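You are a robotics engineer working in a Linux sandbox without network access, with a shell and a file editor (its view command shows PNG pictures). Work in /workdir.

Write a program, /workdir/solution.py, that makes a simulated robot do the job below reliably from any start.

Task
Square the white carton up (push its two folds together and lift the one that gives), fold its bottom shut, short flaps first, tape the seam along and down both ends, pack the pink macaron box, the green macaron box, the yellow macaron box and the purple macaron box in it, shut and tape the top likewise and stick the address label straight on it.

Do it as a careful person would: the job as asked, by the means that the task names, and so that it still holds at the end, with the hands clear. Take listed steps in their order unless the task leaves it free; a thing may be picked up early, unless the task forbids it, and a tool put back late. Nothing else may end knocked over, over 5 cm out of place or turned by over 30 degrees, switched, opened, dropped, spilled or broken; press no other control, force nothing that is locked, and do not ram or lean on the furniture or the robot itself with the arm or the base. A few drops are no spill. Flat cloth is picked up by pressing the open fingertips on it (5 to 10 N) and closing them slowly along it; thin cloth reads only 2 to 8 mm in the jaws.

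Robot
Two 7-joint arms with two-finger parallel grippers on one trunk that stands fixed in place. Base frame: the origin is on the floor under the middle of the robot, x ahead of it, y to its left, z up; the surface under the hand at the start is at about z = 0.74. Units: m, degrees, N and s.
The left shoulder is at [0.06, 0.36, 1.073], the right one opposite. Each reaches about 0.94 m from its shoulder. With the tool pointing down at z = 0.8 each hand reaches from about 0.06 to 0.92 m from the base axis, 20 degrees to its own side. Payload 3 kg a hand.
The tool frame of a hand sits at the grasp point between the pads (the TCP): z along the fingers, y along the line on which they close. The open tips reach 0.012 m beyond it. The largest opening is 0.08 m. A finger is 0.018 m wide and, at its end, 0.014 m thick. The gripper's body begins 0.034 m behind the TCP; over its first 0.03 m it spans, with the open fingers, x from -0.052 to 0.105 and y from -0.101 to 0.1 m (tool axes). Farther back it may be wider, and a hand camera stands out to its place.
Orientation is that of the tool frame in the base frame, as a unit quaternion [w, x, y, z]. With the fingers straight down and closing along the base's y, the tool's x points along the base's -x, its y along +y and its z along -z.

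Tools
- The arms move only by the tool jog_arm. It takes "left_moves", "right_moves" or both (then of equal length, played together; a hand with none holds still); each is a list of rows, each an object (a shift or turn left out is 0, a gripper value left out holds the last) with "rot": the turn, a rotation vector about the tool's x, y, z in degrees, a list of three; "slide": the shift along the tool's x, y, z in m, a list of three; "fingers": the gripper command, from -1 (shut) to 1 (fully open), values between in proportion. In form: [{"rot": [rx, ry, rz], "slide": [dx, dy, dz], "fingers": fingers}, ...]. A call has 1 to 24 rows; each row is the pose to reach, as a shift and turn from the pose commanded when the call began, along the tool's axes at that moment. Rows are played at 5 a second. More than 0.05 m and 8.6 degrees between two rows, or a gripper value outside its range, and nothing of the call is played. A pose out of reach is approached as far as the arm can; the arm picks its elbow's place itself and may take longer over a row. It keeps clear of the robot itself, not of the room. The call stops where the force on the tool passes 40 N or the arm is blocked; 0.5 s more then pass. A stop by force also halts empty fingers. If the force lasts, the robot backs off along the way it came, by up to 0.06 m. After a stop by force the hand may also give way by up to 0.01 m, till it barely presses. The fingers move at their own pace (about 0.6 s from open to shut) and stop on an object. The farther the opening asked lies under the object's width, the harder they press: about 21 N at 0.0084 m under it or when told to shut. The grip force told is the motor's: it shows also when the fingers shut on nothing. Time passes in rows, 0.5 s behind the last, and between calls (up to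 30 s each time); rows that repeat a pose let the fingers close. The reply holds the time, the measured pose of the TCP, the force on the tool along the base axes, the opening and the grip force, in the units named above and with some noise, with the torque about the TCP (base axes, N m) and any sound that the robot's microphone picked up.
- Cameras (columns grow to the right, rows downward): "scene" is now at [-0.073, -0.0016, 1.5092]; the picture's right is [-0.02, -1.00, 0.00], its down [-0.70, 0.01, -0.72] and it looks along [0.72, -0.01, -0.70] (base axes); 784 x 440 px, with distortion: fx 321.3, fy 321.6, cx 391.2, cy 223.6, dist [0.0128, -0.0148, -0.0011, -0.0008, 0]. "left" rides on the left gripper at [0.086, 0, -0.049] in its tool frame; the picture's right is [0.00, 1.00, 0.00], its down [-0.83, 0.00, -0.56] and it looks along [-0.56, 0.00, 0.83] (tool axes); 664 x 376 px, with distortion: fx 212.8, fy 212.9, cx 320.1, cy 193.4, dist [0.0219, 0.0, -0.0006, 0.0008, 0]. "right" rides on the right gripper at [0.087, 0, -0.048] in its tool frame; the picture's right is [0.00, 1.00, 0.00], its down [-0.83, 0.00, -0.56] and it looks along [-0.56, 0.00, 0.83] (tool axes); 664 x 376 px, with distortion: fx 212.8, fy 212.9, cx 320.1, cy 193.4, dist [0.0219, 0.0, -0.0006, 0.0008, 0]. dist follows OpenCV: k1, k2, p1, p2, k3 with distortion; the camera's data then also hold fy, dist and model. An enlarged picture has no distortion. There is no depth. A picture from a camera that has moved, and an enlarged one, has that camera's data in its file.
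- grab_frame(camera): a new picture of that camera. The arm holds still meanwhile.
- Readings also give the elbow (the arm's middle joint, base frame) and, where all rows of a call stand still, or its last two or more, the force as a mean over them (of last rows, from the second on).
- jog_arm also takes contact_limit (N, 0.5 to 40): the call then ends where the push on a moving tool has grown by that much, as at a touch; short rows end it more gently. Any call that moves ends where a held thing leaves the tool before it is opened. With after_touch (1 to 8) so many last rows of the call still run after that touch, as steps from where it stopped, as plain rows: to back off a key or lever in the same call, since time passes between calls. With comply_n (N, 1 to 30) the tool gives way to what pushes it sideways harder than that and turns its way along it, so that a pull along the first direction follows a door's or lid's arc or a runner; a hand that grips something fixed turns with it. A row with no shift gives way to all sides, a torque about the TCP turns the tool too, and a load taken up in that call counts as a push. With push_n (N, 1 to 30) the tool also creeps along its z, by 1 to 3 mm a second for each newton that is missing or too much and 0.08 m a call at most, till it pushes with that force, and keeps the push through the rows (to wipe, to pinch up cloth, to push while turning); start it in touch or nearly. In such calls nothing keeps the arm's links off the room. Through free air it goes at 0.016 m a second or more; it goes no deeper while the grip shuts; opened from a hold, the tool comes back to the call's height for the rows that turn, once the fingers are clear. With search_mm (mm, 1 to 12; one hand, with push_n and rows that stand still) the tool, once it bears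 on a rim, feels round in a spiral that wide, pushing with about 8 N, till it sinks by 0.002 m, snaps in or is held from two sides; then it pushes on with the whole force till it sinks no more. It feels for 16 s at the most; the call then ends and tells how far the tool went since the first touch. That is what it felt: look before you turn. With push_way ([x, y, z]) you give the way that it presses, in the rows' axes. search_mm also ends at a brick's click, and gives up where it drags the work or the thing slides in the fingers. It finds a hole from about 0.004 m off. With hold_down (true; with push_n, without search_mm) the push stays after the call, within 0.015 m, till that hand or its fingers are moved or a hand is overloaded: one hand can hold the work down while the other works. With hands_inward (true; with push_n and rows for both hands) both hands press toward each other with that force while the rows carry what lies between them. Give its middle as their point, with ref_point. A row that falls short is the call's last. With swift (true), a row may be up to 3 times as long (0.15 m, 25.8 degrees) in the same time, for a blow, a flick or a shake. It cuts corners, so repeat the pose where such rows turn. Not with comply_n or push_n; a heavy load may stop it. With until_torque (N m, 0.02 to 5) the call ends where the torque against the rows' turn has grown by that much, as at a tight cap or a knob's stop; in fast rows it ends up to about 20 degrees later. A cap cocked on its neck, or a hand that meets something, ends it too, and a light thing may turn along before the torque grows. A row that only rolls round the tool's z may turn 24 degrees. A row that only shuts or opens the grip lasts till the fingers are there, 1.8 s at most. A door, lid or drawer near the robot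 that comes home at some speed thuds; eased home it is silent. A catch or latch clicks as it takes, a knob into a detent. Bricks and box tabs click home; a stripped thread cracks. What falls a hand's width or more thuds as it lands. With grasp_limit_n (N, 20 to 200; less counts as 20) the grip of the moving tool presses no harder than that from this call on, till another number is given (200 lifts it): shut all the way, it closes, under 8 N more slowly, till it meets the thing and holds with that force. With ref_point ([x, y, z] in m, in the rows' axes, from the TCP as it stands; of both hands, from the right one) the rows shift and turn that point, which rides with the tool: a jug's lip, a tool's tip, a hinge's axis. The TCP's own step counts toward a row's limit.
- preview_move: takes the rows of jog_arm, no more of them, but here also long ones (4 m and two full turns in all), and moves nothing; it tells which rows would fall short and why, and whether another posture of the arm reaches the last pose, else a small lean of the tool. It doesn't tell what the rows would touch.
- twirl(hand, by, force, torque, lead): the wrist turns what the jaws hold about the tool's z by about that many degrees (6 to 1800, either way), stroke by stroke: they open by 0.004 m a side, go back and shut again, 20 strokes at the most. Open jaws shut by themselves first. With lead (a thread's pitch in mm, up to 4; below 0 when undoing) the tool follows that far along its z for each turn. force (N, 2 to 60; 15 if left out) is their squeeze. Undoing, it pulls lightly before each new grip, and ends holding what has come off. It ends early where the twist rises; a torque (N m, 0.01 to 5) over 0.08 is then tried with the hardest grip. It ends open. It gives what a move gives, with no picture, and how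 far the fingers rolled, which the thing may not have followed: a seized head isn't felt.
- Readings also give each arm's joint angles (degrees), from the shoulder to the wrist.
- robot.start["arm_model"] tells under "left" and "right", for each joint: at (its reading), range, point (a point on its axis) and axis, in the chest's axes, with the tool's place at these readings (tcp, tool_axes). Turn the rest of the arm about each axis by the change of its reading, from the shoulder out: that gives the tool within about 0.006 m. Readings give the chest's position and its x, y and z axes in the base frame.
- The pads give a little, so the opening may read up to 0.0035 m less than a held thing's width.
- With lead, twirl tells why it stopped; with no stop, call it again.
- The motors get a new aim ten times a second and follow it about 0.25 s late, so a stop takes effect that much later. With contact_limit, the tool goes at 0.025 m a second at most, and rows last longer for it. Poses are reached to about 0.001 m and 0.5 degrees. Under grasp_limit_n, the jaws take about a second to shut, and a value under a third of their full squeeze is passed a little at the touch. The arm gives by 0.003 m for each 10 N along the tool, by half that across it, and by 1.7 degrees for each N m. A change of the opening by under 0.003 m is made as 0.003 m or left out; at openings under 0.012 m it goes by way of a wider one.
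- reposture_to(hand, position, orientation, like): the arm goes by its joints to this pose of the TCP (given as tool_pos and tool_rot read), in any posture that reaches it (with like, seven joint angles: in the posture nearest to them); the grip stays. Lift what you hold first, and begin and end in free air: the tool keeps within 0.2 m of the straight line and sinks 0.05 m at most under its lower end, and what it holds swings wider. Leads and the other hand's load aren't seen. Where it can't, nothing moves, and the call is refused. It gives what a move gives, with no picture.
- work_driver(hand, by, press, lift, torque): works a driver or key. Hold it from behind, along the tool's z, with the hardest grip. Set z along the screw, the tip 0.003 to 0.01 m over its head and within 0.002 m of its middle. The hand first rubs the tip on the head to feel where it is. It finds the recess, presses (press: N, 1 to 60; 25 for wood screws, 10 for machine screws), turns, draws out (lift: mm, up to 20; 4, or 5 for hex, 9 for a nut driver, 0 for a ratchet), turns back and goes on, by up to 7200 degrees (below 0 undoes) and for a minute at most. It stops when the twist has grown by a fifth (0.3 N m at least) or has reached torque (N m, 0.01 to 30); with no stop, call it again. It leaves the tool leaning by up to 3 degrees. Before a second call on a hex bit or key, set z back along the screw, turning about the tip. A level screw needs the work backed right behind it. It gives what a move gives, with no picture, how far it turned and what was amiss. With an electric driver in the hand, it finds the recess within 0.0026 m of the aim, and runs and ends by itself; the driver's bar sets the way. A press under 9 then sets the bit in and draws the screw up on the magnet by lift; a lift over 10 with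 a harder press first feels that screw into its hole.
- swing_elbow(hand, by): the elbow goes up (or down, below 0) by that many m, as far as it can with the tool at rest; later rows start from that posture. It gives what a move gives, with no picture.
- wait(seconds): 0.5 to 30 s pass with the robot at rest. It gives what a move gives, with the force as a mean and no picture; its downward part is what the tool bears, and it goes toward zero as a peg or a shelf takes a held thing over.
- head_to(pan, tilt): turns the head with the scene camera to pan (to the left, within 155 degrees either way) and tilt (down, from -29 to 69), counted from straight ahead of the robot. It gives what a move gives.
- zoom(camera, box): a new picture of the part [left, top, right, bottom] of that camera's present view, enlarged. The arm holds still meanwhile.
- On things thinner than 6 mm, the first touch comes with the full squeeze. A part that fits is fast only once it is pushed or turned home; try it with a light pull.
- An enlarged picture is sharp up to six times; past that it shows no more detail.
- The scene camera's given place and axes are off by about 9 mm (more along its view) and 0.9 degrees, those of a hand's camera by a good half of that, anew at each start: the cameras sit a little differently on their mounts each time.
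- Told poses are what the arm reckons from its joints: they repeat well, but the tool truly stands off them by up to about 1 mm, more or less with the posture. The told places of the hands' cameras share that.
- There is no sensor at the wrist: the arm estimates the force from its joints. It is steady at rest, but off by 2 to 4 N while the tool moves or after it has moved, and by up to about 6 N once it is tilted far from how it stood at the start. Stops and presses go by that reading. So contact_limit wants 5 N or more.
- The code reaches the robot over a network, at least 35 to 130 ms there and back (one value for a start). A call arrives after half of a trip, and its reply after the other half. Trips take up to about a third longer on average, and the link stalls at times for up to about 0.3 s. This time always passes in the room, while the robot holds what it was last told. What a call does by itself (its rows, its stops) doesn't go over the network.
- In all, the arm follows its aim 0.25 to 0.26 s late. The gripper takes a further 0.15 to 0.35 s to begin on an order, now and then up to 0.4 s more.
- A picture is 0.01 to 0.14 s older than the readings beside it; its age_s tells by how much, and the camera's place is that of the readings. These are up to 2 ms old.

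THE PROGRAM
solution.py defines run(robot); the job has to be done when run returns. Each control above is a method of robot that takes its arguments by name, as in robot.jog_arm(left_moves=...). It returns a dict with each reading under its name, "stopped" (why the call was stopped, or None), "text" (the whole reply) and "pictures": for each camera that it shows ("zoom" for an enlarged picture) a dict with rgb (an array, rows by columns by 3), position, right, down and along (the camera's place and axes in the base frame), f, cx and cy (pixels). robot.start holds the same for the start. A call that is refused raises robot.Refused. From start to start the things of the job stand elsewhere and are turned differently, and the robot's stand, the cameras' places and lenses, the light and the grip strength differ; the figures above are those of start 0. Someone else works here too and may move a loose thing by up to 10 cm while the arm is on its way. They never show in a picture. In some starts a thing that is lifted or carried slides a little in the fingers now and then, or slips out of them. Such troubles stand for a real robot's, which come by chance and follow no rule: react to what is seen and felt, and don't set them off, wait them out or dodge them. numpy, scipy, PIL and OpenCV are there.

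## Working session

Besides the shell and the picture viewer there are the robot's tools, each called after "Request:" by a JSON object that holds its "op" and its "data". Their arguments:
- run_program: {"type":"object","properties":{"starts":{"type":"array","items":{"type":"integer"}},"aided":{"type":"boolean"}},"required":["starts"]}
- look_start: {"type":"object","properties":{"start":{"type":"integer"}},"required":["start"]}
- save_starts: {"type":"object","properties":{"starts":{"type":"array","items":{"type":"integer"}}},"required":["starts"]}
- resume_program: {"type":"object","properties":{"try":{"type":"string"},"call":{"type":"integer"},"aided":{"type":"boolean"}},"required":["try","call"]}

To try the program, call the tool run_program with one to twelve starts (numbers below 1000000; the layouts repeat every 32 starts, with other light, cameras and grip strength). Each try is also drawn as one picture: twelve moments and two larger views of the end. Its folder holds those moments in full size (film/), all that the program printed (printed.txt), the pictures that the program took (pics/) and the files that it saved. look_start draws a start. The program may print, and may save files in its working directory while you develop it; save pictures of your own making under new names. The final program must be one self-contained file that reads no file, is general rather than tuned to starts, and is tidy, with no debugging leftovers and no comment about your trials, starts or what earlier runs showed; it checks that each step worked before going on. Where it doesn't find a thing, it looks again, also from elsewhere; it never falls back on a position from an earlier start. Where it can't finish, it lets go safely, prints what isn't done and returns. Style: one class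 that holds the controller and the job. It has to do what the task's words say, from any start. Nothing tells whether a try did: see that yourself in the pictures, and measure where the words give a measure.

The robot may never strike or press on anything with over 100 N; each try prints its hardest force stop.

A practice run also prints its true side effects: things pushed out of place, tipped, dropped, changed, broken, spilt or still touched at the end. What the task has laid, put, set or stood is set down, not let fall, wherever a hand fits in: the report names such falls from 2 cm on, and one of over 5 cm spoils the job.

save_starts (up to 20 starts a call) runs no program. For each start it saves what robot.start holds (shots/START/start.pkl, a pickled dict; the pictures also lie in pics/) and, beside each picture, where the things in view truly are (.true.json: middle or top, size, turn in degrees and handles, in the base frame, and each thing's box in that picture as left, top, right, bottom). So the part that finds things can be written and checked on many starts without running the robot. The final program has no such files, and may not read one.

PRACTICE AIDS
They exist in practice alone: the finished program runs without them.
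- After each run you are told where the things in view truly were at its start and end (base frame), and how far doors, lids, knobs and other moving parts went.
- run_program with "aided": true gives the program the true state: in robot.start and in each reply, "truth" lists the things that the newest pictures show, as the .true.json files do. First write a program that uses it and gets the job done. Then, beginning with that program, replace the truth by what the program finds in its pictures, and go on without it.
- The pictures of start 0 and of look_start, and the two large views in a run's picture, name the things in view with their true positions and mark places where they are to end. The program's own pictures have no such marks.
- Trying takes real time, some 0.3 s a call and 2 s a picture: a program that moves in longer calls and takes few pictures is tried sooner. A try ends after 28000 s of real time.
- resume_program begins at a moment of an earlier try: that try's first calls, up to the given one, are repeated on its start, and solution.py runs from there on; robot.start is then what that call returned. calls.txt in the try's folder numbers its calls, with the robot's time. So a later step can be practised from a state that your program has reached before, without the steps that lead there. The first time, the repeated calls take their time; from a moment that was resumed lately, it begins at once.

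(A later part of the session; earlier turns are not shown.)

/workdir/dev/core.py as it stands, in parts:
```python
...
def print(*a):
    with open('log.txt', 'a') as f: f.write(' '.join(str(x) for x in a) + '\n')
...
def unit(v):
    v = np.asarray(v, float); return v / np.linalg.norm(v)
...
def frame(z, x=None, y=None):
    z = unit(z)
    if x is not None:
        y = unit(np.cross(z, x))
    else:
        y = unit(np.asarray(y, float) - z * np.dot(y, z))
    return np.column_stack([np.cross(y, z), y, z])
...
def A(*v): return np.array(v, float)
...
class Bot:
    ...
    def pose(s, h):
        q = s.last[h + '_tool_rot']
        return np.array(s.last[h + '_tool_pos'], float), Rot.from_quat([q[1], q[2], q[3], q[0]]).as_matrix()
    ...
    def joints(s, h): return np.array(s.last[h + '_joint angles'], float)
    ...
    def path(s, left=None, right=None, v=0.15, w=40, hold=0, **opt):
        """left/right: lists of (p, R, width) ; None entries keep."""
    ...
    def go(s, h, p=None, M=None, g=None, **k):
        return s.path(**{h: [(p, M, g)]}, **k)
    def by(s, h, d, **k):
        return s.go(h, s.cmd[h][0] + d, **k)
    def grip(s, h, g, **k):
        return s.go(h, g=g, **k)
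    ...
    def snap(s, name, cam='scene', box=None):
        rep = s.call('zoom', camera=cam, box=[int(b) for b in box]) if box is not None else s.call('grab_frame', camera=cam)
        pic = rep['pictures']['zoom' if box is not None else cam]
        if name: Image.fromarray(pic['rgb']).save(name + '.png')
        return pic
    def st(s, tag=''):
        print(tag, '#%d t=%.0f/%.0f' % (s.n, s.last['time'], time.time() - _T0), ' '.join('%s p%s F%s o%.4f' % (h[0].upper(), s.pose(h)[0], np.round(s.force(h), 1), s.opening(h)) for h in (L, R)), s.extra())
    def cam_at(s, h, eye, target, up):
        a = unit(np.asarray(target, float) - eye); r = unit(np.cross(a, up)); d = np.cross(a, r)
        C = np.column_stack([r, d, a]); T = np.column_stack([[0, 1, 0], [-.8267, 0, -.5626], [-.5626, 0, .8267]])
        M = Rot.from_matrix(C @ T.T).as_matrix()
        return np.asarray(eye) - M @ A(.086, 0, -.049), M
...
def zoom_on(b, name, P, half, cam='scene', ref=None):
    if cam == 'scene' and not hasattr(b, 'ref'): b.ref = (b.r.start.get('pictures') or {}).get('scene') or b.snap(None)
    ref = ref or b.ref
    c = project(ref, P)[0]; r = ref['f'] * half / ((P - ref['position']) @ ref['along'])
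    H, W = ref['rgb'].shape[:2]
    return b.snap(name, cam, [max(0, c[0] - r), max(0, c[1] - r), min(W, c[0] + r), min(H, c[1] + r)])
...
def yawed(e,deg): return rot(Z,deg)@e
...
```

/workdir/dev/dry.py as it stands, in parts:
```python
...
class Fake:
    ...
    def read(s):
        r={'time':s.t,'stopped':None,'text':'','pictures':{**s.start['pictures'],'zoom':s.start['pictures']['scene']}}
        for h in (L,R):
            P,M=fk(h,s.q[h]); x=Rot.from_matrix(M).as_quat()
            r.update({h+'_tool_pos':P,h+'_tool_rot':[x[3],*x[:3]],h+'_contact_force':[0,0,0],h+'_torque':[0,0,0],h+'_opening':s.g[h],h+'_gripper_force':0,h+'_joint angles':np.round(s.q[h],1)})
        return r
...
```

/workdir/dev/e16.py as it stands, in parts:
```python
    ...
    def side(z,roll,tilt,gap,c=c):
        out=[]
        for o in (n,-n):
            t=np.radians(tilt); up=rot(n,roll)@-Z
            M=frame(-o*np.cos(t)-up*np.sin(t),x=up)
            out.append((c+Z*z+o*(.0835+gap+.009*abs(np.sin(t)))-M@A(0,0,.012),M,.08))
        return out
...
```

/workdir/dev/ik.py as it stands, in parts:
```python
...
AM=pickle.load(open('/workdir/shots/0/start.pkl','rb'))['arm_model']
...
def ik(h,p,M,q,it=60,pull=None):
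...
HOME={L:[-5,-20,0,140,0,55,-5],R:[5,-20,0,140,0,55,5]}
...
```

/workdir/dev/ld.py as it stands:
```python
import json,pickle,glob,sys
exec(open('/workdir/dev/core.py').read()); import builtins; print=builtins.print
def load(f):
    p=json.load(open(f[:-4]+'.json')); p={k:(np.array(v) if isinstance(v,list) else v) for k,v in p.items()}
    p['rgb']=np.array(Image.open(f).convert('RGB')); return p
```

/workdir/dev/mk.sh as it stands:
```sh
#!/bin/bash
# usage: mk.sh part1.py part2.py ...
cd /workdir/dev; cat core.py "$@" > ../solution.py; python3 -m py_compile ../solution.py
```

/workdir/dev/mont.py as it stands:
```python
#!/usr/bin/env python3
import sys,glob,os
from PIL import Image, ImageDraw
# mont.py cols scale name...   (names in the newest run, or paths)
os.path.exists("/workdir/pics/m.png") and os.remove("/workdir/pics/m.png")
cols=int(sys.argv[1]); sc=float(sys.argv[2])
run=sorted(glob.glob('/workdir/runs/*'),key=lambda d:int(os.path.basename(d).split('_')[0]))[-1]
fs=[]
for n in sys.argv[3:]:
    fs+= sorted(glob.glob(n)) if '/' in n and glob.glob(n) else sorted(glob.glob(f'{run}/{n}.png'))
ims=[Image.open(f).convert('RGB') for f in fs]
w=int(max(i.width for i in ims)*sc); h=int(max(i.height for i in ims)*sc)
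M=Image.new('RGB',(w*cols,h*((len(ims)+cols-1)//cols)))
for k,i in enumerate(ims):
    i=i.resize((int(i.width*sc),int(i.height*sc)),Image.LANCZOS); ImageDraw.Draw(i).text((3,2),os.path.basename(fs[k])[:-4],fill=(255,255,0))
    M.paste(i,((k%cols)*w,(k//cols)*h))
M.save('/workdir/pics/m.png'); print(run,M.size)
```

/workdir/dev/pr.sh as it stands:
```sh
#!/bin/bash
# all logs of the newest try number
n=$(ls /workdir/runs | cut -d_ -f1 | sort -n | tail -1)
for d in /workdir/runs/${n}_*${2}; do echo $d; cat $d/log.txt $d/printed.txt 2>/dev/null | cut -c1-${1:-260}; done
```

View /workdir/pics/m.png

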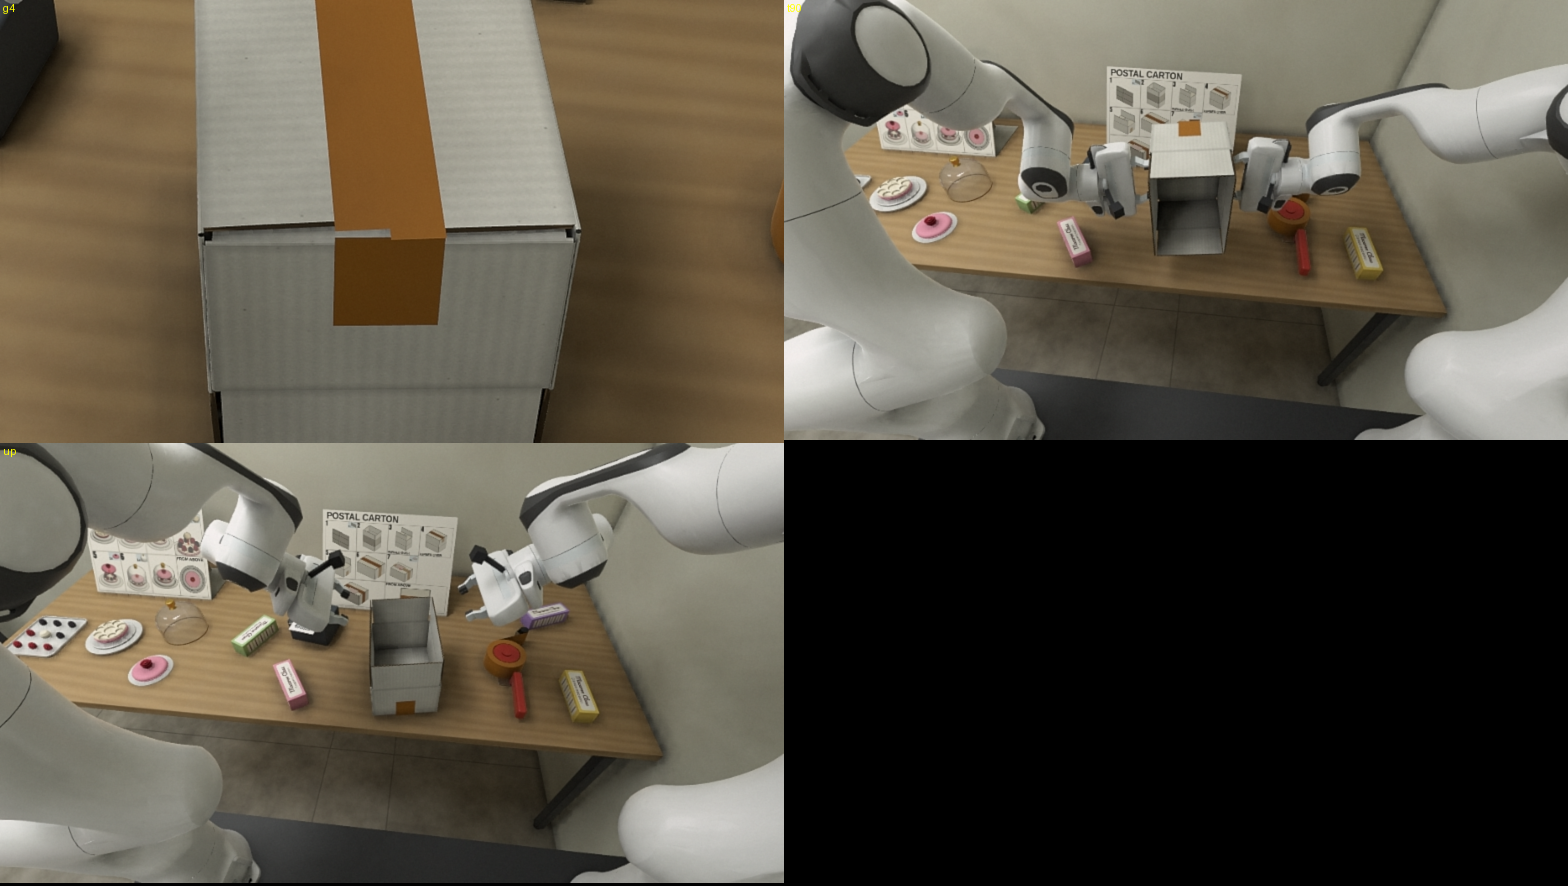

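```bash
cd /workdir/dev
cat > t1.py <<'E'
exec(open('/workdir/dev/ik.py').read())
def best(h,p,M):
    out=[]; rng=np.random.default_rng(0); lo,hi=np.array(AM[h]['range']).T
    for k in range(14):
        q0=np.array(HOME[h],float)+(rng.normal(size=7)*[40,20,50,20,70,30,70] if k else 0)
        q,e,ea,pts=ik(h,p,M,np.clip(q0,lo+5,hi-5),it=70)
        if e<.002 and ea<1: out.append((round(np.minimum(q-lo,hi-q).min()),np.round(q).astype(int).tolist(),np.round(pts[3],2).tolist()))
    return sorted(out)[::-1][:1]+out[:1]
for name,p,azs in (('feed',A(.645,.33,.815),(-20,0,20)),('feed2',A(.78,.27,.815),(-20,20)),('cart',A(.50,.07,.87),(0,-30,-60,-90))):
  for az in azs:
    for al in (40,55):
      for s in (1,-1):
        d=yawed(X,az); z=d*np.cos(np.radians(al))-Z*np.sin(np.radians(al)); M=frame(z,x=s*np.cross(Z,d))
        print(name,az,al,'cam left' if s>0 else 'cam right',best(L,p,M))
E
python3 t1.py; tail -3 ../runs/022_start76/calls.txt; sed -n 104,112p ../runs/022_start76/calls.txt
```

```text
feed -20 40 cam left [(18, [102, -80, -115, 124, -146, 26, -26], [0.2, 0.65, 1.09]), (14, [-72, 71, 62, 122, -150, 20, -12], [0.22, 0.63, 1.14])]
feed -20 40 cam right [(20, [20, 29, -17, 125, 144, 29, -60], [0.28, 0.3, 1.31]), (18, [7, 28, -4, 124, 146, 25, -68], [0.28, 0.34, 1.31])]
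feed -20 55 cam left [(34, [-43, 43, 35, 116, -127, 1, -4], [0.29, 0.5, 1.26]), (12, [-19, 34, 14, 134, -24, -21, -95], [0.3, 0.42, 1.29])]
feed -20 55 cam right [(48, [42, 35, -35, 123, 116, 23, -23], [0.27, 0.24, 1.29]), (36, [-5, 32, 13, 117, 124, 3, -49], [0.29, 0.36, 1.3])]
feed 0 40 cam left [(12, [104, -78, -112, 131, -152, 47, -3], [0.21, 0.65, 1.11]), (7, [-46, 40, 45, 125, -157, 28, 43], [0.27, 0.5, 1.28])]
feed 0 40 cam right [(11, [76, 65, -63, 127, 153, 34, -7], [0.21, 0.09, 1.17]), (7, [67, 53, -57, 125, 157, 29, -23], [0.23, 0.13, 1.23])]
feed 0 55 cam left [(39, [-36, 37, 33, 120, -125, 13, 18], [0.28, 0.47, 1.28]), (6, [29, 38, -33, 133, -35, -27, -46], [0.3, 0.28, 1.28])]
feed 0 55 cam right [(41, [59, 46, -49, 122, 123, 19, 1], [0.25, 0.16, 1.25]), (7, [-12, 35, 22, 133, 34, -26, 57], [0.31, 0.38, 1.29])]
feed 20 40 cam left [(29, [-15, 30, 19, 126, -135, 33, 57], [0.28, 0.39, 1.31]), (28, [-4, 28, 8, 125, -136, 29, 62], [0.28, 0.37, 1.31])]
feed 20 40 cam right [(28, [-44, 40, 48, 129, -136, 45, -138], [0.28, 0.49, 1.28]), (26, [14, 29, -10, 123, -138, 24, -109], [0.28, 0.32, 1.31])]
feed 20 55 cam left [(51, [-31, 33, 31, 123, -111, 24, 27], [0.28, 0.44, 1.3]), (40, [8, 30, -10, 120, -111, 7, 40], [0.29, 0.34, 1.31])]
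feed 20 55 cam right [(34, [55, 46, -39, 118, 114, 1, 27], [0.26, 0.17, 1.25]), (15, [34, 36, -22, 133, 29, -18, 99], [0.28, 0.25, 1.28])]
feed2 -20 40 cam left [(22, [-35, 63, 42, 88, -142, 5, 5], [0.34, 0.49, 1.16]), (4, [-1, 52, 1, 105, -34, -29, -74], [0.36, 0.37, 1.2])]
feed2 -20 40 cam right [(32, [38, 52, -33, 97, 132, 26, -27], [0.32, 0.22, 1.22]), (26, [3, 47, 8, 90, 138, 8, -60], [0.35, 0.34, 1.23])]
feed2 -20 55 cam left [(41, [-30, 56, 34, 97, -77, 8, -51], [0.34, 0.47, 1.19]), (29, [-13, 48, 16, 104, -32, -4, -82], [0.35, 0.4, 1.22])]
feed2 -20 55 cam right [(47, [27, 48, -18, 97, 85, 14, 8], [0.33, 0.25, 1.23]), (30, [0, 46, 14, 102, 45, -3, 31], [0.34, 0.34, 1.23])]
feed2 20 40 cam left [(53, [10, 45, -4, 96, -110, 20, 41], [0.34, 0.32, 1.24]), (51, [13, 45, -8, 96, -109, 18, 42], [0.34, 0.31, 1.24])]
feed2 20 40 cam right [(51, [0, 45, 8, 97, -113, 25, -142], [0.34, 0.35, 1.24]), (18, [44, 61, -29, 96, 70, -15, 73], [0.31, 0.17, 1.16])]
feed2 20 55 cam left [(53, [-9, 46, 17, 97, -83, 23, 4], [0.34, 0.38, 1.23]), (44, [12, 45, -9, 99, -62, 11, -4], [0.34, 0.31, 1.24])]
feed2 20 55 cam right [(32, [57, 67, -51, 97, 73, 16, 81], [0.28, 0.13, 1.15]), (20, [45, 55, -36, 102, 41, 5, 99], [0.31, 0.18, 1.2])]
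cart 0 40 cam left [(35, [-1, 17, 38, 139, -119, 39, 52], [0.22, 0.31, 1.36]), (34, [-17, 22, 54, 140, -120, 45, 48], [0.24, 0.34, 1.35])]
cart 0 40 cam right [(36, [30, 14, 7, 138, -118, 32, -124], [0.19, 0.27, 1.36]), (4, [91, 37, -38, 144, 49, -29, 104], [0.11, 0.12, 1.29])]
cart 0 55 cam left [(38, [47, 15, -17, 136, -93, 14, 32], [0.18, 0.26, 1.36]), (37, [-1, 17, 32, 137, -98, 25, 30], [0.22, 0.32, 1.36])]
cart 0 55 cam right [(38, [36, 14, -5, 136, -94, 16, -149], [0.19, 0.27, 1.36]), (20, [-84, -31, 132, 143, 47, -9, 99], [0.1, 0.14, 1.31])]
cart -30 40 cam left [(15, [119, 58, -72, 141, 149, 34, -186], [-0.01, 0.08, 1.22]), (10, [-32, 29, 60, 138, -154, 27, 44], [0.26, 0.4, 1.33])]
cart -30 40 cam right [(17, [-54, -77, 106, 143, 147, 44, 13], [-0.06, 0.06, 1.12]), (8, [109, 40, -66, 138, 156, 25, -30], [0.06, 0.12, 1.3])]
cart -30 55 cam left [(38, [-34, 32, 59, 136, -119, 19, 7], [0.27, 0.42, 1.32]), (36, [-8, 21, 33, 132, -128, 7, 26], [0.24, 0.34, 1.34])]
cart -30 55 cam right [(34, [-59, -64, 104, 140, 120, 42, 22], [-0.02, 0.07, 1.19]), (7, [7, 22, 35, 147, 39, -26, 55], [0.23, 0.29, 1.34])]
cart -60 40 cam left [(17, [-50, 59, 65, 131, -147, 8, -15], [0.3, 0.53, 1.21]), (17, [-50, 59, 65, 131, -147, 8, -15], [0.3, 0.53, 1.21])]
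cart -60 40 cam right [(35, [56, 15, -24, 139, 128, 32, -56], [0.17, 0.25, 1.36]), (35, [27, 14, 5, 138, 129, 27, -62], [0.2, 0.28, 1.36])]
cart -60 55 cam left [(20, [-18, 31, 55, 124, 135, -9, 99], [0.27, 0.36, 1.32]), (10, [154, -29, -125, 149, 5, -14, -136], [0.26, 0.38, 1.33])]
cart -60 55 cam right [(39, [31, 15, 7, 135, 103, 12, -33], [0.19, 0.27, 1.36]), (39, [21, 15, 17, 135, 103, 9, -34], [0.2, 0.28, 1.36])]
cart -90 40 cam left [(32, [127, -60, -113, 142, -27, 7, -155], [0.29, 0.55, 1.2]), (32, [127, -60, -113, 142, -27, 7, -155], [0.29, 0.55, 1.2])]
cart -90 40 cam right [(39, [42, 17, -18, 135, 90, 49, -51], [0.2, 0.27, 1.35]), (39, [19, 16, 6, 135, 87, 43, -51], [0.22, 0.3, 1.35])]
cart -90 55 cam left [(34, [-47, 48, 66, 140, -37, 13, -137], [0.29, 0.5, 1.26]), (19, [145, -31, -117, 141, 27, 12, -185], [0.26, 0.41, 1.33])]
cart -90 55 cam right [(40, [76, 21, -47, 134, 83, 45, -37], [0.16, 0.21, 1.35]), (38, [18, 15, 12, 136, 69, 29, -32], [0.21, 0.29, 1.36])]
119 211.8 s jog_arm
120 214.7 s jog_arm
121 214.7 s grab_frame
104 185.7 s jog_arm
105 187.0 s jog_arm
106 188.2 s jog_arm
107 189.9 s jog_arm
108 191.7 s jog_arm
109 193.4 s jog_arm
110 193.4 s grab_frame
111 193.5 s zoom
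112 199.3 s jog_arm
```

```bash
cd /workdir/dev; cat > e17.py <<'E'
def pinch(d,al,psi):
    m=np.cross(Z,d); a=np.radians(al); f=d*np.cos(a)-Z*np.sin(a); N=d*np.sin(a)+Z*np.cos(a)
    z=f*np.cos(np.radians(psi))-m*np.sin(np.radians(psi)); x=-m*np.cos(np.radians(psi))-f*np.sin(np.radians(psi))
    return frame(z,x=x),f
def run(robot):
    b = Bot(robot)
    lc=A(.703,.334,.815); d=yawed(X,-10); end=lc-d*.057
    M,f=pinch(d,45,35); tip=end+d*.019+Z*.0015; p=tip-f*.015
    b.path(left=[(A(.52,.32,1.05),frame(-Z,x=Y),.04),(A(.52,.34,1.05),frame(-Z,x=-X)),(A(.52,.36,1.05),frame(-Z,x=-Y)),(A(.54,.36,1.0),frame(-Z-Y*.8,x=-Y)),(p-d*.06+Z*.08,M),(p-d*.04,)],v=.2); b.st('pre'); print(b.joints(L))
    b.path(right=[(A(.62,-.1,1.15),frame(-Z,x=Y)),b.cam_at(R,A(.72,.12,1.06),end,Z)],v=.2)
    b.go(L,p,v=.05); b.st('in')
    def look(name,P,h=.07):
        r=b.snap(None,R); zoom_on(b,name,P,h,R,r); print(b.fresh.get('address label'),b.fresh.get('label feeder',{}).get('centre'))
    look('a',end,.05)
    b.grip(L,0,hold=3); b.st('grip'); print(b.last['left_gripper_force']); look('b',end,.05)
    for k in range(3):
        b.by(L,(-d*.6+Z*.8)*.02*(k+1),v=.04); b.st('pull%d'%k); look('c%d'%k,lc+Z*.02,.09)
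    b.by(L,-d*.03+Z*.05,v=.05); b.st('free'); look('d',b.pose(L)[0]+d*.03,.09)
    zoom_on(b,'e',b.pose(L)[0]+d*.03,.12)
E
python3 dry.py e17.py -v | cut -c1-150; ./mk.sh e17.py
```

```text
      call 1 clear (0.45, 22, 5, 12) l err 0.000 lim (34, 4) low 1.078 q[  0 -13   2 137   1  57   2]
      call 2 clear (0.454, 0, 5, 12) l err 0.000 lim (31, 7) low 0.830 q[ -9  17   1 134  92  47 -23]
      call 3 clear (0.555, 0, 16, 12) l err 0.000 lim (43, 4) low 0.777 q[ -9  26   1 129  97  47 -29]
pre #3
[ -9.3  26.1   1.  128.7  96.7  46.7 -29. ]
   !! call 4 clear (0.201, 21, 16, 1) r err 0.000 lim (2, 7) low 0.921 q[10 68 33 53 53 67 69]
      call 5 clear (0.176, 3, 16, 1) l err 0.000 lim (47, 4) low 0.777 q[ -8  30   1 122  95  45 -25]
in #5
{'name': 'address label', 'centre': [0.703, 0.334, 0.815], 'size': [0.076, 0.114, 0.0], 'yaw': -100.0, 'tilt': 0, 'foot_top_z': [0.814, 0.816], 'box':
      call 6 clear (0.176, 0, 16, 1) l err 0.000 lim (52, 4) low 0.777 q[ -8  30   1 122  95  45 -25]
grip #6
0
{'name': 'address label', 'centre': [0.703, 0.334, 0.815], 'size': [0.076, 0.114, 0.0], 'yaw': -100.0, 'tilt': 0, 'foot_top_z': [0.814, 0.816], 'box':
      call 7 clear (0.177, 0, 16, 1) l err 0.000 lim (49, 4) low 0.782 q[ -8  27   1 125  94  46 -24]
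pull0 #7
{'name': 'address label', 'centre': [0.703, 0.334, 0.815], 'size': [0.076, 0.114, 0.0], 'yaw': -100.0, 'tilt': 0, 'foot_top_z': [0.814, 0.816], 'box':
      call 8 clear (0.18, 0, 16, 1) l err 0.000 lim (43, 4) low 0.799 q[ -9  19   1 131  93  46 -23]
pull1 #8
{'name': 'address label', 'centre': [0.703, 0.334, 0.815], 'size': [0.076, 0.114, 0.0], 'yaw': -100.0, 'tilt': 0, 'foot_top_z': [0.814, 0.816], 'box':
      call 9 clear (0.192, 0, 16, 1) l err 0.000 lim (35, 4) low 0.831 q[ -9   8   0 139  88  47 -18]
pull2 #9
{'name': 'address label', 'centre': [0.703, 0.334, 0.815], 'size': [0.076, 0.114, 0.0], 'yaw': -100.0, 'tilt': 0, 'foot_top_z': [0.814, 0.816], 'box':
      call 10 clear (0.21, 0, 1, 1) l err 0.000 lim (29, 4) low 0.881 q[-10  -2  -1 145  83  49 -12]
free #10
{'name': 'address label', 'centre': [0.703, 0.334, 0.815], 'size': [0.076, 0.114, 0.0], 'yaw': -100.0, 'tilt': 0, 'foot_top_z': [0.814, 0.816], 'box':
sim time 26
```

```bash
cd /workdir/dev; sed -i 's/(A(.62,-.1,1.15),frame(-Z,x=Y)),b.cam_at(R,A(.72,.12,1.06),end,Z)/(A(.62,-.1,1.15),frame(-Z,x=-Y)),b.cam_at(R,A(.72,.06,1.06),end+Z*.03,-Z)/' e17.py; python3 dry.py e17.py -v | cut -c1-150 | grep -v name | head -8; ./mk.sh e17.py
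```

```text
      call 1 clear (0.45, 22, 5, 12) l err 0.000 lim (34, 4) low 1.078 q[  0 -13   2 137   1  57   2]
      call 2 clear (0.454, 0, 5, 12) l err 0.000 lim (31, 7) low 0.830 q[ -9  17   1 134  92  47 -23]
      call 3 clear (0.555, 0, 16, 12) l err 0.000 lim (43, 4) low 0.777 q[ -9  26   1 129  97  47 -29]
pre #3
[ -9.3  26.1   1.  128.7  96.7  46.7 -29. ]
      call 4 clear (0.219, 19, 16, 0) r err 0.002 lim (21, 4) low 1.047 q[ 31  64  15  27   5  83 -68]
      call 5 clear (0.199, 3, 16, 0) l err 0.000 lim (47, 4) low 0.777 q[ -8  30   1 122  95  45 -25]
in #5
```

Request:
{"op": "resume_program", "data": {"try": "022_start76", "call": 109, "aided": true}}

```text
start 76: the program ran to its end; ended at 221 s after 23 calls; force stops 1, the hardest at 40 N; side effects: pc label is still touched; picture: runs/023_start76/film.png
truly, at the start (base frame, m): white carton middle [0.64, 0.111, 0.742], turned -92.0 degrees; pink macaron box middle [0.496, 0.338, 0.762], turned 35.0 degrees; white carton inside top [0.59, 0.113, 0.823], turned -92.0 degrees; green macaron box middle [0.671, 0.5, 0.762], turned 156.0 degrees; yellow macaron box middle [0.539, -0.418, 0.762], turned -178.0 degrees; purple macaron box middle [0.86, -0.393, 0.762], turned -66.0 degrees; address label middle [0.703, 0.334, 0.815], turned -100.0 degrees; white carton right bottom flap middle [0.54, -0.08, 0.745], turned to -0.0 degrees (shut 90.0, open 0.0); white carton back bottom flap middle [0.538, -0.045, 0.751], turned to 0.0 degrees (shut 90.0, open 0.0); white carton back wall middle [0.634, -0.048, 0.751], turned to 178.0 degrees (shut 90.0, open 0.0); red tape gun middle [0.608, -0.247, 0.769], turned -2.0 degrees; white carton back top flap middle [0.73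, -0.052, 0.751], turned to 0.0 degrees (shut 90.0, open 0.0); white carton front bottom flap middle [0.543, 0.115, 0.742], turned to 0.0 degrees (shut 90.0, open 0.0); label feeder middle [0.729, 0.329, 0.777], turned -100.0 degrees; white carton left bottom flap middle [0.549, 0.15, 0.748], turned to 0.0 degrees (shut 90.0, open 0.0); white carton left wall middle [0.641, 0.146, 0.748], turned to 2.0 degrees (shut 90.0, open 0.0)
truly, at the end (base frame, m): white carton middle [0.555, 0.128, 0.876], turned -171.0 degrees; pink macaron box middle [0.52, 0.337, 0.762], turned 23.0 degrees; white carton inside top [0.568, 0.047, 0.926], turned -171.0 degrees; green macaron box middle [0.671, 0.5, 0.762], turned 156.0 degrees; yellow macaron box middle [0.539, -0.418, 0.762], turned -178.0 degrees; address label middle [0.591, 0.353, 0.924], turned -99.0 degrees; white carton left bottom flap middle [0.639, 0.06, 0.928], turned to 89.7 degrees (shut 90.0, open 0.0); white carton front bottom flap middle [0.561, 0.088, 0.932], turned to 89.5 degrees (shut 90.0, open 0.0); white carton left wall middle [0.68, 0.065, 0.876], turned to 87.6 degrees (shut 90.0, open 0.0); white carton back bottom flap middle [0.568, 0.006, 0.933], turned to 89.5 degrees (shut 90.0, open 0.0); white carton right bottom flap middle [0.49, 0.033, 0.928], turned to 89.7 degrees (shut 90.0, open 0.0); label feeder middle [0.729, 0.329, 0.777], turned -100.0 degrees; white carton left top flap middle [0.68, 0.065, 0.784], turned to 0.0 degrees (shut 90.0, open 0.0); white carton back wall middle [0.574, -0.035, 0.876], turned to 92.4 degrees (shut 90.0, open 0.0); white carton front top flap middle [0.555, 0.127, 0.78], turned to 1.6 degrees (shut 90.0, open 0.0); white carton right wall middle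 [0.449, 0.028, 0.876], turned to 87.6 degrees (shut 90.0, open 0.0)
truly, parts that move: white carton right bottom flap turns from 90 (shut) to 0 (open) degrees: -0 at the start, -0 to 89.7 on the way, 89.7 at the end; white carton back bottom flap turns from 90 (shut) to 0 (open) degrees: 0 at the start, 0 to 89.6 on the way, 89.5 at the end; white carton back wall turns from 90 (shut) to 0 (open) degrees: 178 at the start, 92.4 to 178 on the way, 92.4 at the end; white carton back top flap turns from 90 (shut) to 0 (open) degrees: 0 at the start, 0 to 1.4 on the way, 1.1 at the end; white carton front bottom flap turns from 90 (shut) to 0 (open) degrees: 0 at the start, 0 to 89.5 on the way, 89.5 at the end; white carton left bottom flap turns from 90 (shut) to 0 (open) degrees: 0 at the start, 0 to 89.7 on the way, 89.7 at the end; white carton left wall turns from 90 (shut) to 0 (open) degrees: 2 at the start, 2 to 87.6 on the way, 87.6 at the end; white carton right wall turns from 90 (shut) to 0 (open) degrees: 87.6 at the start, 87.6 to 87.6 on the way, 87.6 at the end
```

```bash
cd /workdir/dev; ./pr.sh 220 ; ./mont.py 3 .7 a b c0 c1 c2 d e
```

```text
/workdir/runs/023_start76
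   STOP: stopped in row 20 (left hand): the force on the tool passed its limit at 40 N (the readings are from
pre #2 t=204/127 L p[0.6142 0.3504 0.835 ] F[1.4 1.8 6.3] o0.0394 R p[ 0.5672 -0.2633  0.9679] F[0.7 1.5 0.3] o0.0499 
[-53.8  35.3  47.7 129.6  80.6  25.6 -26.4]
in #4 t=210/139 L p[0.6553 0.3446 0.8313] F[-0.1  3.8 14.5] o0.0394 R p[0.6938 0.1535 1.0416] F[ 0.5  0.8 -0.6] o0.0499 
{'name': 'address label', 'centre': [0.703, 0.334, 0.815], 'size': [0.076, 0.114, 0.0], 'yaw': -100.0, 'tilt': 0, 'foot_top_z': [0.814, 0.816]} [0.729, 0.329, 0.777]
grip #7 t=212/147 L p[0.6545 0.3445 0.8365] F[-8.6  2.4 28.3] o0.0029 R p[0.6933 0.1532 1.0419] F[ 2.1  0.2 -1.3] o0.0499 
41.2
{'name': 'address label', 'centre': [0.708, 0.333, 0.825], 'size': [0.076, 0.114, 0.0], 'yaw': -99.0, 'tilt': 0, 'foot_top_z': [0.815, 0.835]} [0.729, 0.329, 0.777]
pull0 #10 t=214/153 L p[0.6445 0.345  0.8446] F[4.  1.9 4. ] o0.0003 R p[0.6943 0.1533 1.0411] F[-0.8  0.2 -0.4] o0.0499 
{'name': 'address label', 'centre': [0.688, 0.336, 0.841], 'size': [0.076, 0.114, 0.0], 'yaw': -99.0, 'tilt': 43, 'foot_top_z': [0.815, 0.866]} [0.729, 0.329, 0.777]
pull1 #13 t=216/160 L p[0.6195 0.3496 0.8743] F[0.  1.7 1.4] o0.0003 R p[0.6944 0.1534 1.0411] F[ 0.7  0.6 -0.8] o0.0499 
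{'name': 'address label', 'centre': [0.67, 0.339, 0.843], 'size': [0.076, 0.114, 0.0], 'yaw': -99.0, 'tilt': 29, 'foot_top_z': [0.815, 0.871]} [0.729, 0.329, 0.777]
pull2 #16 t=218/168 L p[0.5836 0.3553 0.9225] F[1.2 2.3 3.5] o0.0003 R p[0.6943 0.1533 1.0411] F[-0.8  0.4 -0.3] o0.0499 
{'name': 'address label', 'centre': [0.621, 0.348, 0.874], 'size': [0.076, 0.114, 0.0], 'yaw': -99.0, 'tilt': 55, 'foot_top_z': [0.828, 0.919]} [0.729, 0.329, 0.777]
free #19 t=220/175 L p[0.554  0.3607 0.9726] F[1.8 2.3 1.9] o0.0003 R p[0.6945 0.1535 1.0411] F[-0.4  0.2  0.4] o0.0499 
{'name': 'address label', 'centre': [0.591, 0.353, 0.924], 'size': [0.076, 0.114, 0.0], 'yaw': -99.0, 'tilt': 55, 'foot_top_z': [0.878, 0.97]} [0.729, 0.329, 0.777]
/workdir/runs/023_start76 (1644, 930)
```

View /workdir/pics/m.png

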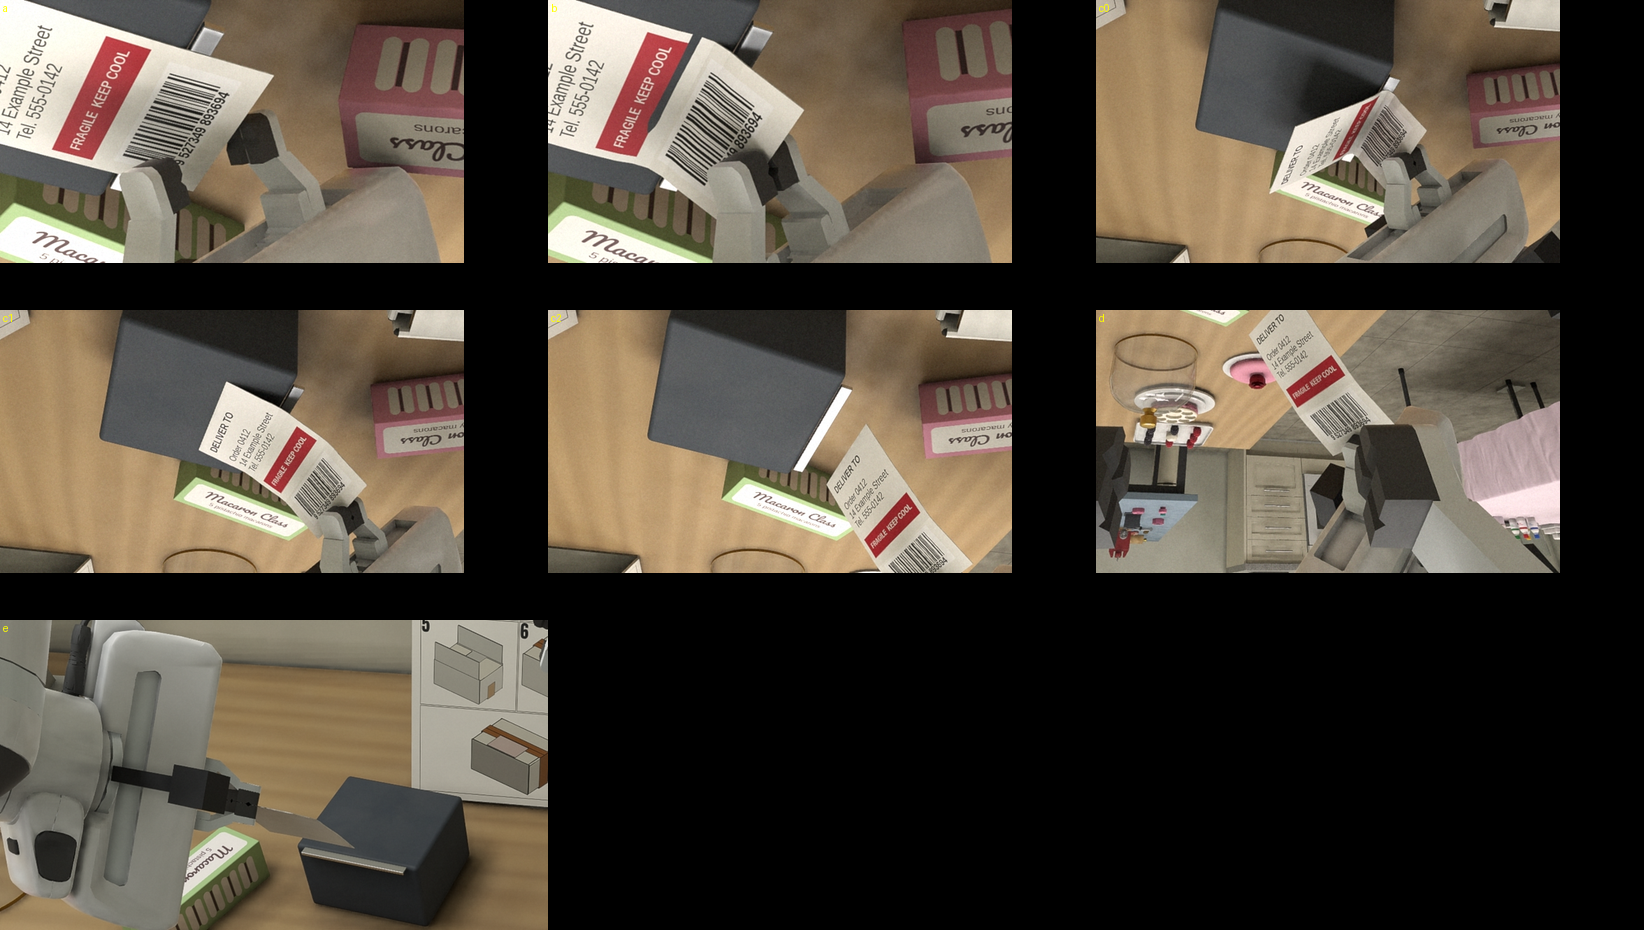

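```bash
cd /workdir/dev
cat > e18.py <<'E'
def pinch(d,al,psi):
    m=np.cross(Z,d); a=np.radians(al); f=d*np.cos(a)-Z*np.sin(a); N=d*np.sin(a)+Z*np.cos(a)
    z=f*np.cos(np.radians(psi))-m*np.sin(np.radians(psi)); x=-m*np.cos(np.radians(psi))-f*np.sin(np.radians(psi))
    return frame(z,x=x),f
def run(robot):
    b = Bot(robot)
    c,e=A(.565,.046,0),yawed(X,9); n=np.cross(Z,e); top=.9333
    M,f=pinch(e,45,35); F=c+n*.036+e*.057+Z*top
    if b.pose(L)[0][2]>.99: b.path(left=[(A(.52,.36,1.05),frame(-Z,x=-Y)),(A(.54,.36,1.0),frame(-Z-Y*.8,x=-Y)),(A(.554,.36,.97),pinch(yawed(X,-10),45,35)[0])])
    def look(name,h=.09):
        zoom_on(b,name,F-e*.05+Z*.02,h); print(b.fresh.get('address label'))
    b.go(R,A(.6,-.25,1.15),v=.2)
    p0=F-e*.0705+Z*.0953
    b.path(left=[(A(.55,.3,1.08),M),(p0+Z*.02,)],v=.15); b.st('over'); look('a'); print(b.joints(L))
    b.go(L,p0-Z*.002,v=.03); b.st('touch'); look('b')
    M2,f2=pinch(e,68,35); p2=F-e*.076-f2*.0426+Z*.001
    Mm=pinch(e,52,35)[0]
    b.go(L,(p0+p2)/2+unit(-e+Z)*.006,Mm,v=.03); b.st('half'); look('c')
    b.go(L,p2,M2,v=.03); b.st('laid'); look('d')
    b.grip(L,.02,hold=2); b.st('open'); look('e')
    b.by(L,-e*.015+Z*.005,v=.02); b.st('back'); look('f')
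    b.by(L,-e*.03+Z*.01,v=.02); b.st('back2'); look('g')
    b.by(L,n*.1+Z*.1,v=.1); b.st('away'); look('h')
E
python3 dry.py e18.py -v | cut -c1-150 | grep -v name; ./mk.sh e18.py; tail -1 ../runs/023_start76/calls.txt
```

```text
      call 1 clear (0.462, 11, 16, 12) l err 0.000 lim (29, 4) low 0.920 q[-13  -2   2 145  83  49 -12]
      call 2 clear (0.495, 3, 16, 12) r err 0.000 lim (40, 4) low 1.124 q[  7  -5   4 114   0  66  12]
      call 3 clear (0.197, 12, 16, 12) l err 0.000 lim (21, 5) low 0.942 q[ -1  -2  36 129 143   2 -23]
over #3
[ -1.5  -1.9  36.5 128.6 143.    2.1 -22.7]
      call 4 clear (0.199, 0, 16, 12) l err 0.000 lim (11, 5) low 0.976 q[ -3   1  36 128 153   4 -35]
touch #4
      call 5 clear (0.206, 0, 16, 12) l err 0.000 lim (14, 5) low 0.966 q[ -2   2  39 131 137   3 -13]
half #5
      call 6 clear (0.212, 0, 16, 12) l err 0.000 lim (36, 4) low 0.959 q[ -6   3  43 138  88   9  43]
laid #6
      call 7 clear (0.215, 0, 16, 12) l err 0.000 lim (36, 4) low 0.959 q[ -6   3  43 138  88   9  43]
open #7
      call 8 clear (0.215, 0, 16, 12) l err 0.000 lim (34, 4) low 0.961 q[ -5   0  43 140  89  10  44]
back #8
      call 9 clear (0.217, 0, 16, 12) l err 0.000 lim (30, 4) low 0.966 q[ -4  -6  44 144  91  11  47]
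back2 #9
      call 10 clear (0.228, 0, 16, 12) l err 0.000 lim (20, 4) low 0.987 q[ -8 -35  30 154  69  38  64]
away #10
sim time 22
132 220.5 s zoom
```

Request:
{"op": "resume_program", "data": {"try": "023_start76", "call": 132, "aided": true}}

```text
start 76: the program ran to its end; ended at 241 s after 18 calls; force stops 1, the hardest at 40 N; side effects: none; picture: runs/024_start76/film.png
truly, at the start (base frame, m): white carton middle [0.64, 0.111, 0.742], turned -92.0 degrees; pink macaron box middle [0.496, 0.338, 0.762], turned 35.0 degrees; white carton inside top [0.59, 0.113, 0.823], turned -92.0 degrees; green macaron box middle [0.671, 0.5, 0.762], turned 156.0 degrees; yellow macaron box middle [0.539, -0.418, 0.762], turned -178.0 degrees; purple macaron box middle [0.86, -0.393, 0.762], turned -66.0 degrees; address label middle [0.703, 0.334, 0.815], turned -100.0 degrees; white carton right bottom flap middle [0.54, -0.08, 0.745], turned to -0.0 degrees (shut 90.0, open 0.0); white carton back bottom flap middle [0.538, -0.045, 0.751], turned to 0.0 degrees (shut 90.0, open 0.0); white carton back wall middle [0.634, -0.048, 0.751], turned to 178.0 degrees (shut 90.0, open 0.0); red tape gun middle [0.608, -0.247, 0.769], turned -2.0 degrees; white carton back top flap middle [0.73, -0.052, 0.751], turned to 0.0 degrees (shut 90.0, open 0.0); white carton front bottom flap middle [0.543, 0.115, 0.742], turned to 0.0 degrees (shut 90.0, open 0.0); label feeder middle [0.729, 0.329, 0.777], turned -100.0 degrees; white carton left bottom flap middle [0.549, 0.15, 0.748], turned to 0.0 degrees (shut 90.0, open 0.0); white carton left wall middle [0.641, 0.146, 0.748], turned to 2.0 degrees (shut 90.0, open 0.0)
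truly, at the end (base frame, m): white carton middle [0.523, 0.123, 0.876], turned -166.0 degrees; pink macaron box middle [0.52, 0.337, 0.762], turned 23.0 degrees; white carton inside top [0.543, 0.044, 0.926], turned -166.0 degrees; green macaron box middle [0.671, 0.5, 0.762], turned 156.0 degrees; yellow macaron box middle [0.539, -0.418, 0.762], turned -178.0 degrees; purple macaron box middle [0.86, -0.393, 0.762], turned -66.0 degrees; address label middle [0.537, 0.08, 0.935], turned -75.0 degrees; white carton front bottom flap middle [0.533, 0.083, 0.933], turned to 89.5 degrees (shut 90.0, open 0.0); white carton right bottom flap middle [0.466, 0.023, 0.928], turned to 89.7 degrees (shut 90.0, open 0.0); white carton back bottom flap middle [0.546, 0.002, 0.933], turned to 89.4 degrees (shut 90.0, open 0.0); white carton left bottom flap middle [0.613, 0.063, 0.928], turned to 89.7 degrees (shut 90.0, open 0.0); white carton right wall middle [0.426, 0.014, 0.876], turned to 87.6 degrees (shut 90.0, open 0.0); white carton left wall middle [0.653, 0.071, 0.876], turned to 87.6 degrees (shut 90.0, open 0.0); white carton back wall middle [0.556, -0.037, 0.876], turned to 92.4 degrees (shut 90.0, open 0.0); white carton front top flap middle [0.523, 0.122, 0.78], turned to 1.2 degrees (shut 90.0, open 0.0); white carton right top flap middle [0.426, 0.015, 0.784], turned to 0.1 degrees (shut 90.0, open 0.0)
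truly, parts that move: white carton right bottom flap turns from 90 (shut) to 0 (open) degrees: -0 at the start, -0 to 89.7 on the way, 89.7 at the end; white carton back bottom flap turns from 90 (shut) to 0 (open) degrees: 0 at the start, 0 to 89.5 on the way, 89.4 at the end; white carton back wall turns from 90 (shut) to 0 (open) degrees: 178 at the start, 92.4 to 178 on the way, 92.4 at the end; white carton back top flap turns from 90 (shut) to 0 (open) degrees: 0 at the start, 0 to 1.2 on the way, 1.2 at the end; white carton front bottom flap turns from 90 (shut) to 0 (open) degrees: 0 at the start, 0 to 89.5 on the way, 89.5 at the end; white carton left bottom flap turns from 90 (shut) to 0 (open) degrees: 0 at the start, 0 to 89.7 on the way, 89.7 at the end; white carton left wall turns from 90 (shut) to 0 (open) degrees: 2 at the start, 2 to 87.6 on the way, 87.6 at the end; white carton right wall turns from 90 (shut) to 0 (open) degrees: 87.6 at the start, 87.6 to 87.6 on the way, 87.6 at the end
```

```bash
cd /workdir/dev; ./pr.sh 220 ; ./mont.py 3 .65 a b c d e f g h
```

```text
/workdir/runs/024_start76
over #2 t=227/72 L p[0.5465 0.0801 1.0476] F[1.3 2.9 1.2] o0.0003 R p[ 0.6006 -0.2485  1.151 ] F[ 1.   0.7 -0.1] o0.0499 
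{'name': 'address label', 'centre': [0.584, 0.086, 0.999], 'size': [0.076, 0.114, 0.0], 'yaw': -80.0, 'tilt': 55, 'foot_top_z': [0.953, 1.045]}
[-50.8 -38.1  82.  138.5 119.3  29.5  26.2]
touch #5 t=229/78 L p[0.5469 0.0796 1.0257] F[1.5 1.1 4.1] o0.0003 R p[ 0.6005 -0.2485  1.151 ] F[ 1.1  1.6 -0.1] o0.0499 
{'name': 'address label', 'centre': [0.587, 0.086, 0.979], 'size': [0.076, 0.114, 0.0], 'yaw': -80.0, 'tilt': 52, 'foot_top_z': [0.935, 1.023]}
half #7 t=230/84 L p[0.5313 0.0772 1.0052] F[1.8 2.4 1.6] o0.0003 R p[ 0.6005 -0.2486  1.151 ] F[0.5 1.  0.9] o0.0499 
{'name': 'address label', 'centre': [0.579, 0.085, 0.968], 'size': [0.076, 0.114, 0.0], 'yaw': -80.0, 'tilt': 35, 'foot_top_z': [0.934, 1.002]}
laid #9 t=233/91 L p[0.5262 0.0768 0.9752] F[0.4 3.2 8.1] o0.0003 R p[ 0.6005 -0.2485  1.151 ] F[ 0.3  1.2 -0.9] o0.0499 
{'name': 'address label', 'centre': [0.573, 0.084, 0.953], 'size': [0.076, 0.114, 0.0], 'yaw': -80.0, 'tilt': 1, 'foot_top_z': [0.934, 0.971]}
open #11 t=234/96 L p[0.5248 0.0764 0.973 ] F[3.1 0.4 1. ] o0.0203 R p[ 0.6006 -0.2485  1.151 ] F[ 0.2  1.1 -0.8] o0.0499 
{'name': 'address label', 'centre': [0.566, 0.082, 0.95], 'size': [0.076, 0.114, 0.0], 'yaw': -80.0, 'tilt': 1, 'foot_top_z': [0.934, 0.965]}
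back #13 t=236/101 L p[0.5107 0.074  0.9779] F[1.4 1.6 1.7] o0.0203 R p[ 0.6006 -0.2485  1.151 ] F[ 0.3  1.1 -0.9] o0.0499 
{'name': 'address label', 'centre': [0.548, 0.083, 0.952], 'size': [0.076, 0.114, 0.0], 'yaw': -75.0, 'tilt': 1, 'foot_top_z': [0.934, 0.97]}
back2 #15 t=239/107 L p[0.4809 0.069  0.988 ] F[2.3 0.8 1.5] o0.0203 R p[ 0.6007 -0.2485  1.151 ] F[ 0.3  0.8 -0.7] o0.0499 
{'name': 'address label', 'centre': [0.537, 0.08, 0.935], 'size': [0.076, 0.114, 0.0], 'yaw': -75.0, 'tilt': 1, 'foot_top_z': [0.934, 0.935]}
away #17 t=241/111 L p[0.4653 0.1672 1.0887] F[1.6 0.7 2.6] o0.0203 R p[ 0.6007 -0.2486  1.1509] F[-1.7 -0.8  0.2] o0.0499 
{'name': 'address label', 'centre': [0.537, 0.08, 0.935], 'size': [0.076, 0.114, 0.0], 'yaw': -75.0, 'tilt': 1, 'foot_top_z': [0.934, 0.935]}
/workdir/runs/024_start76 (1527, 861)
```

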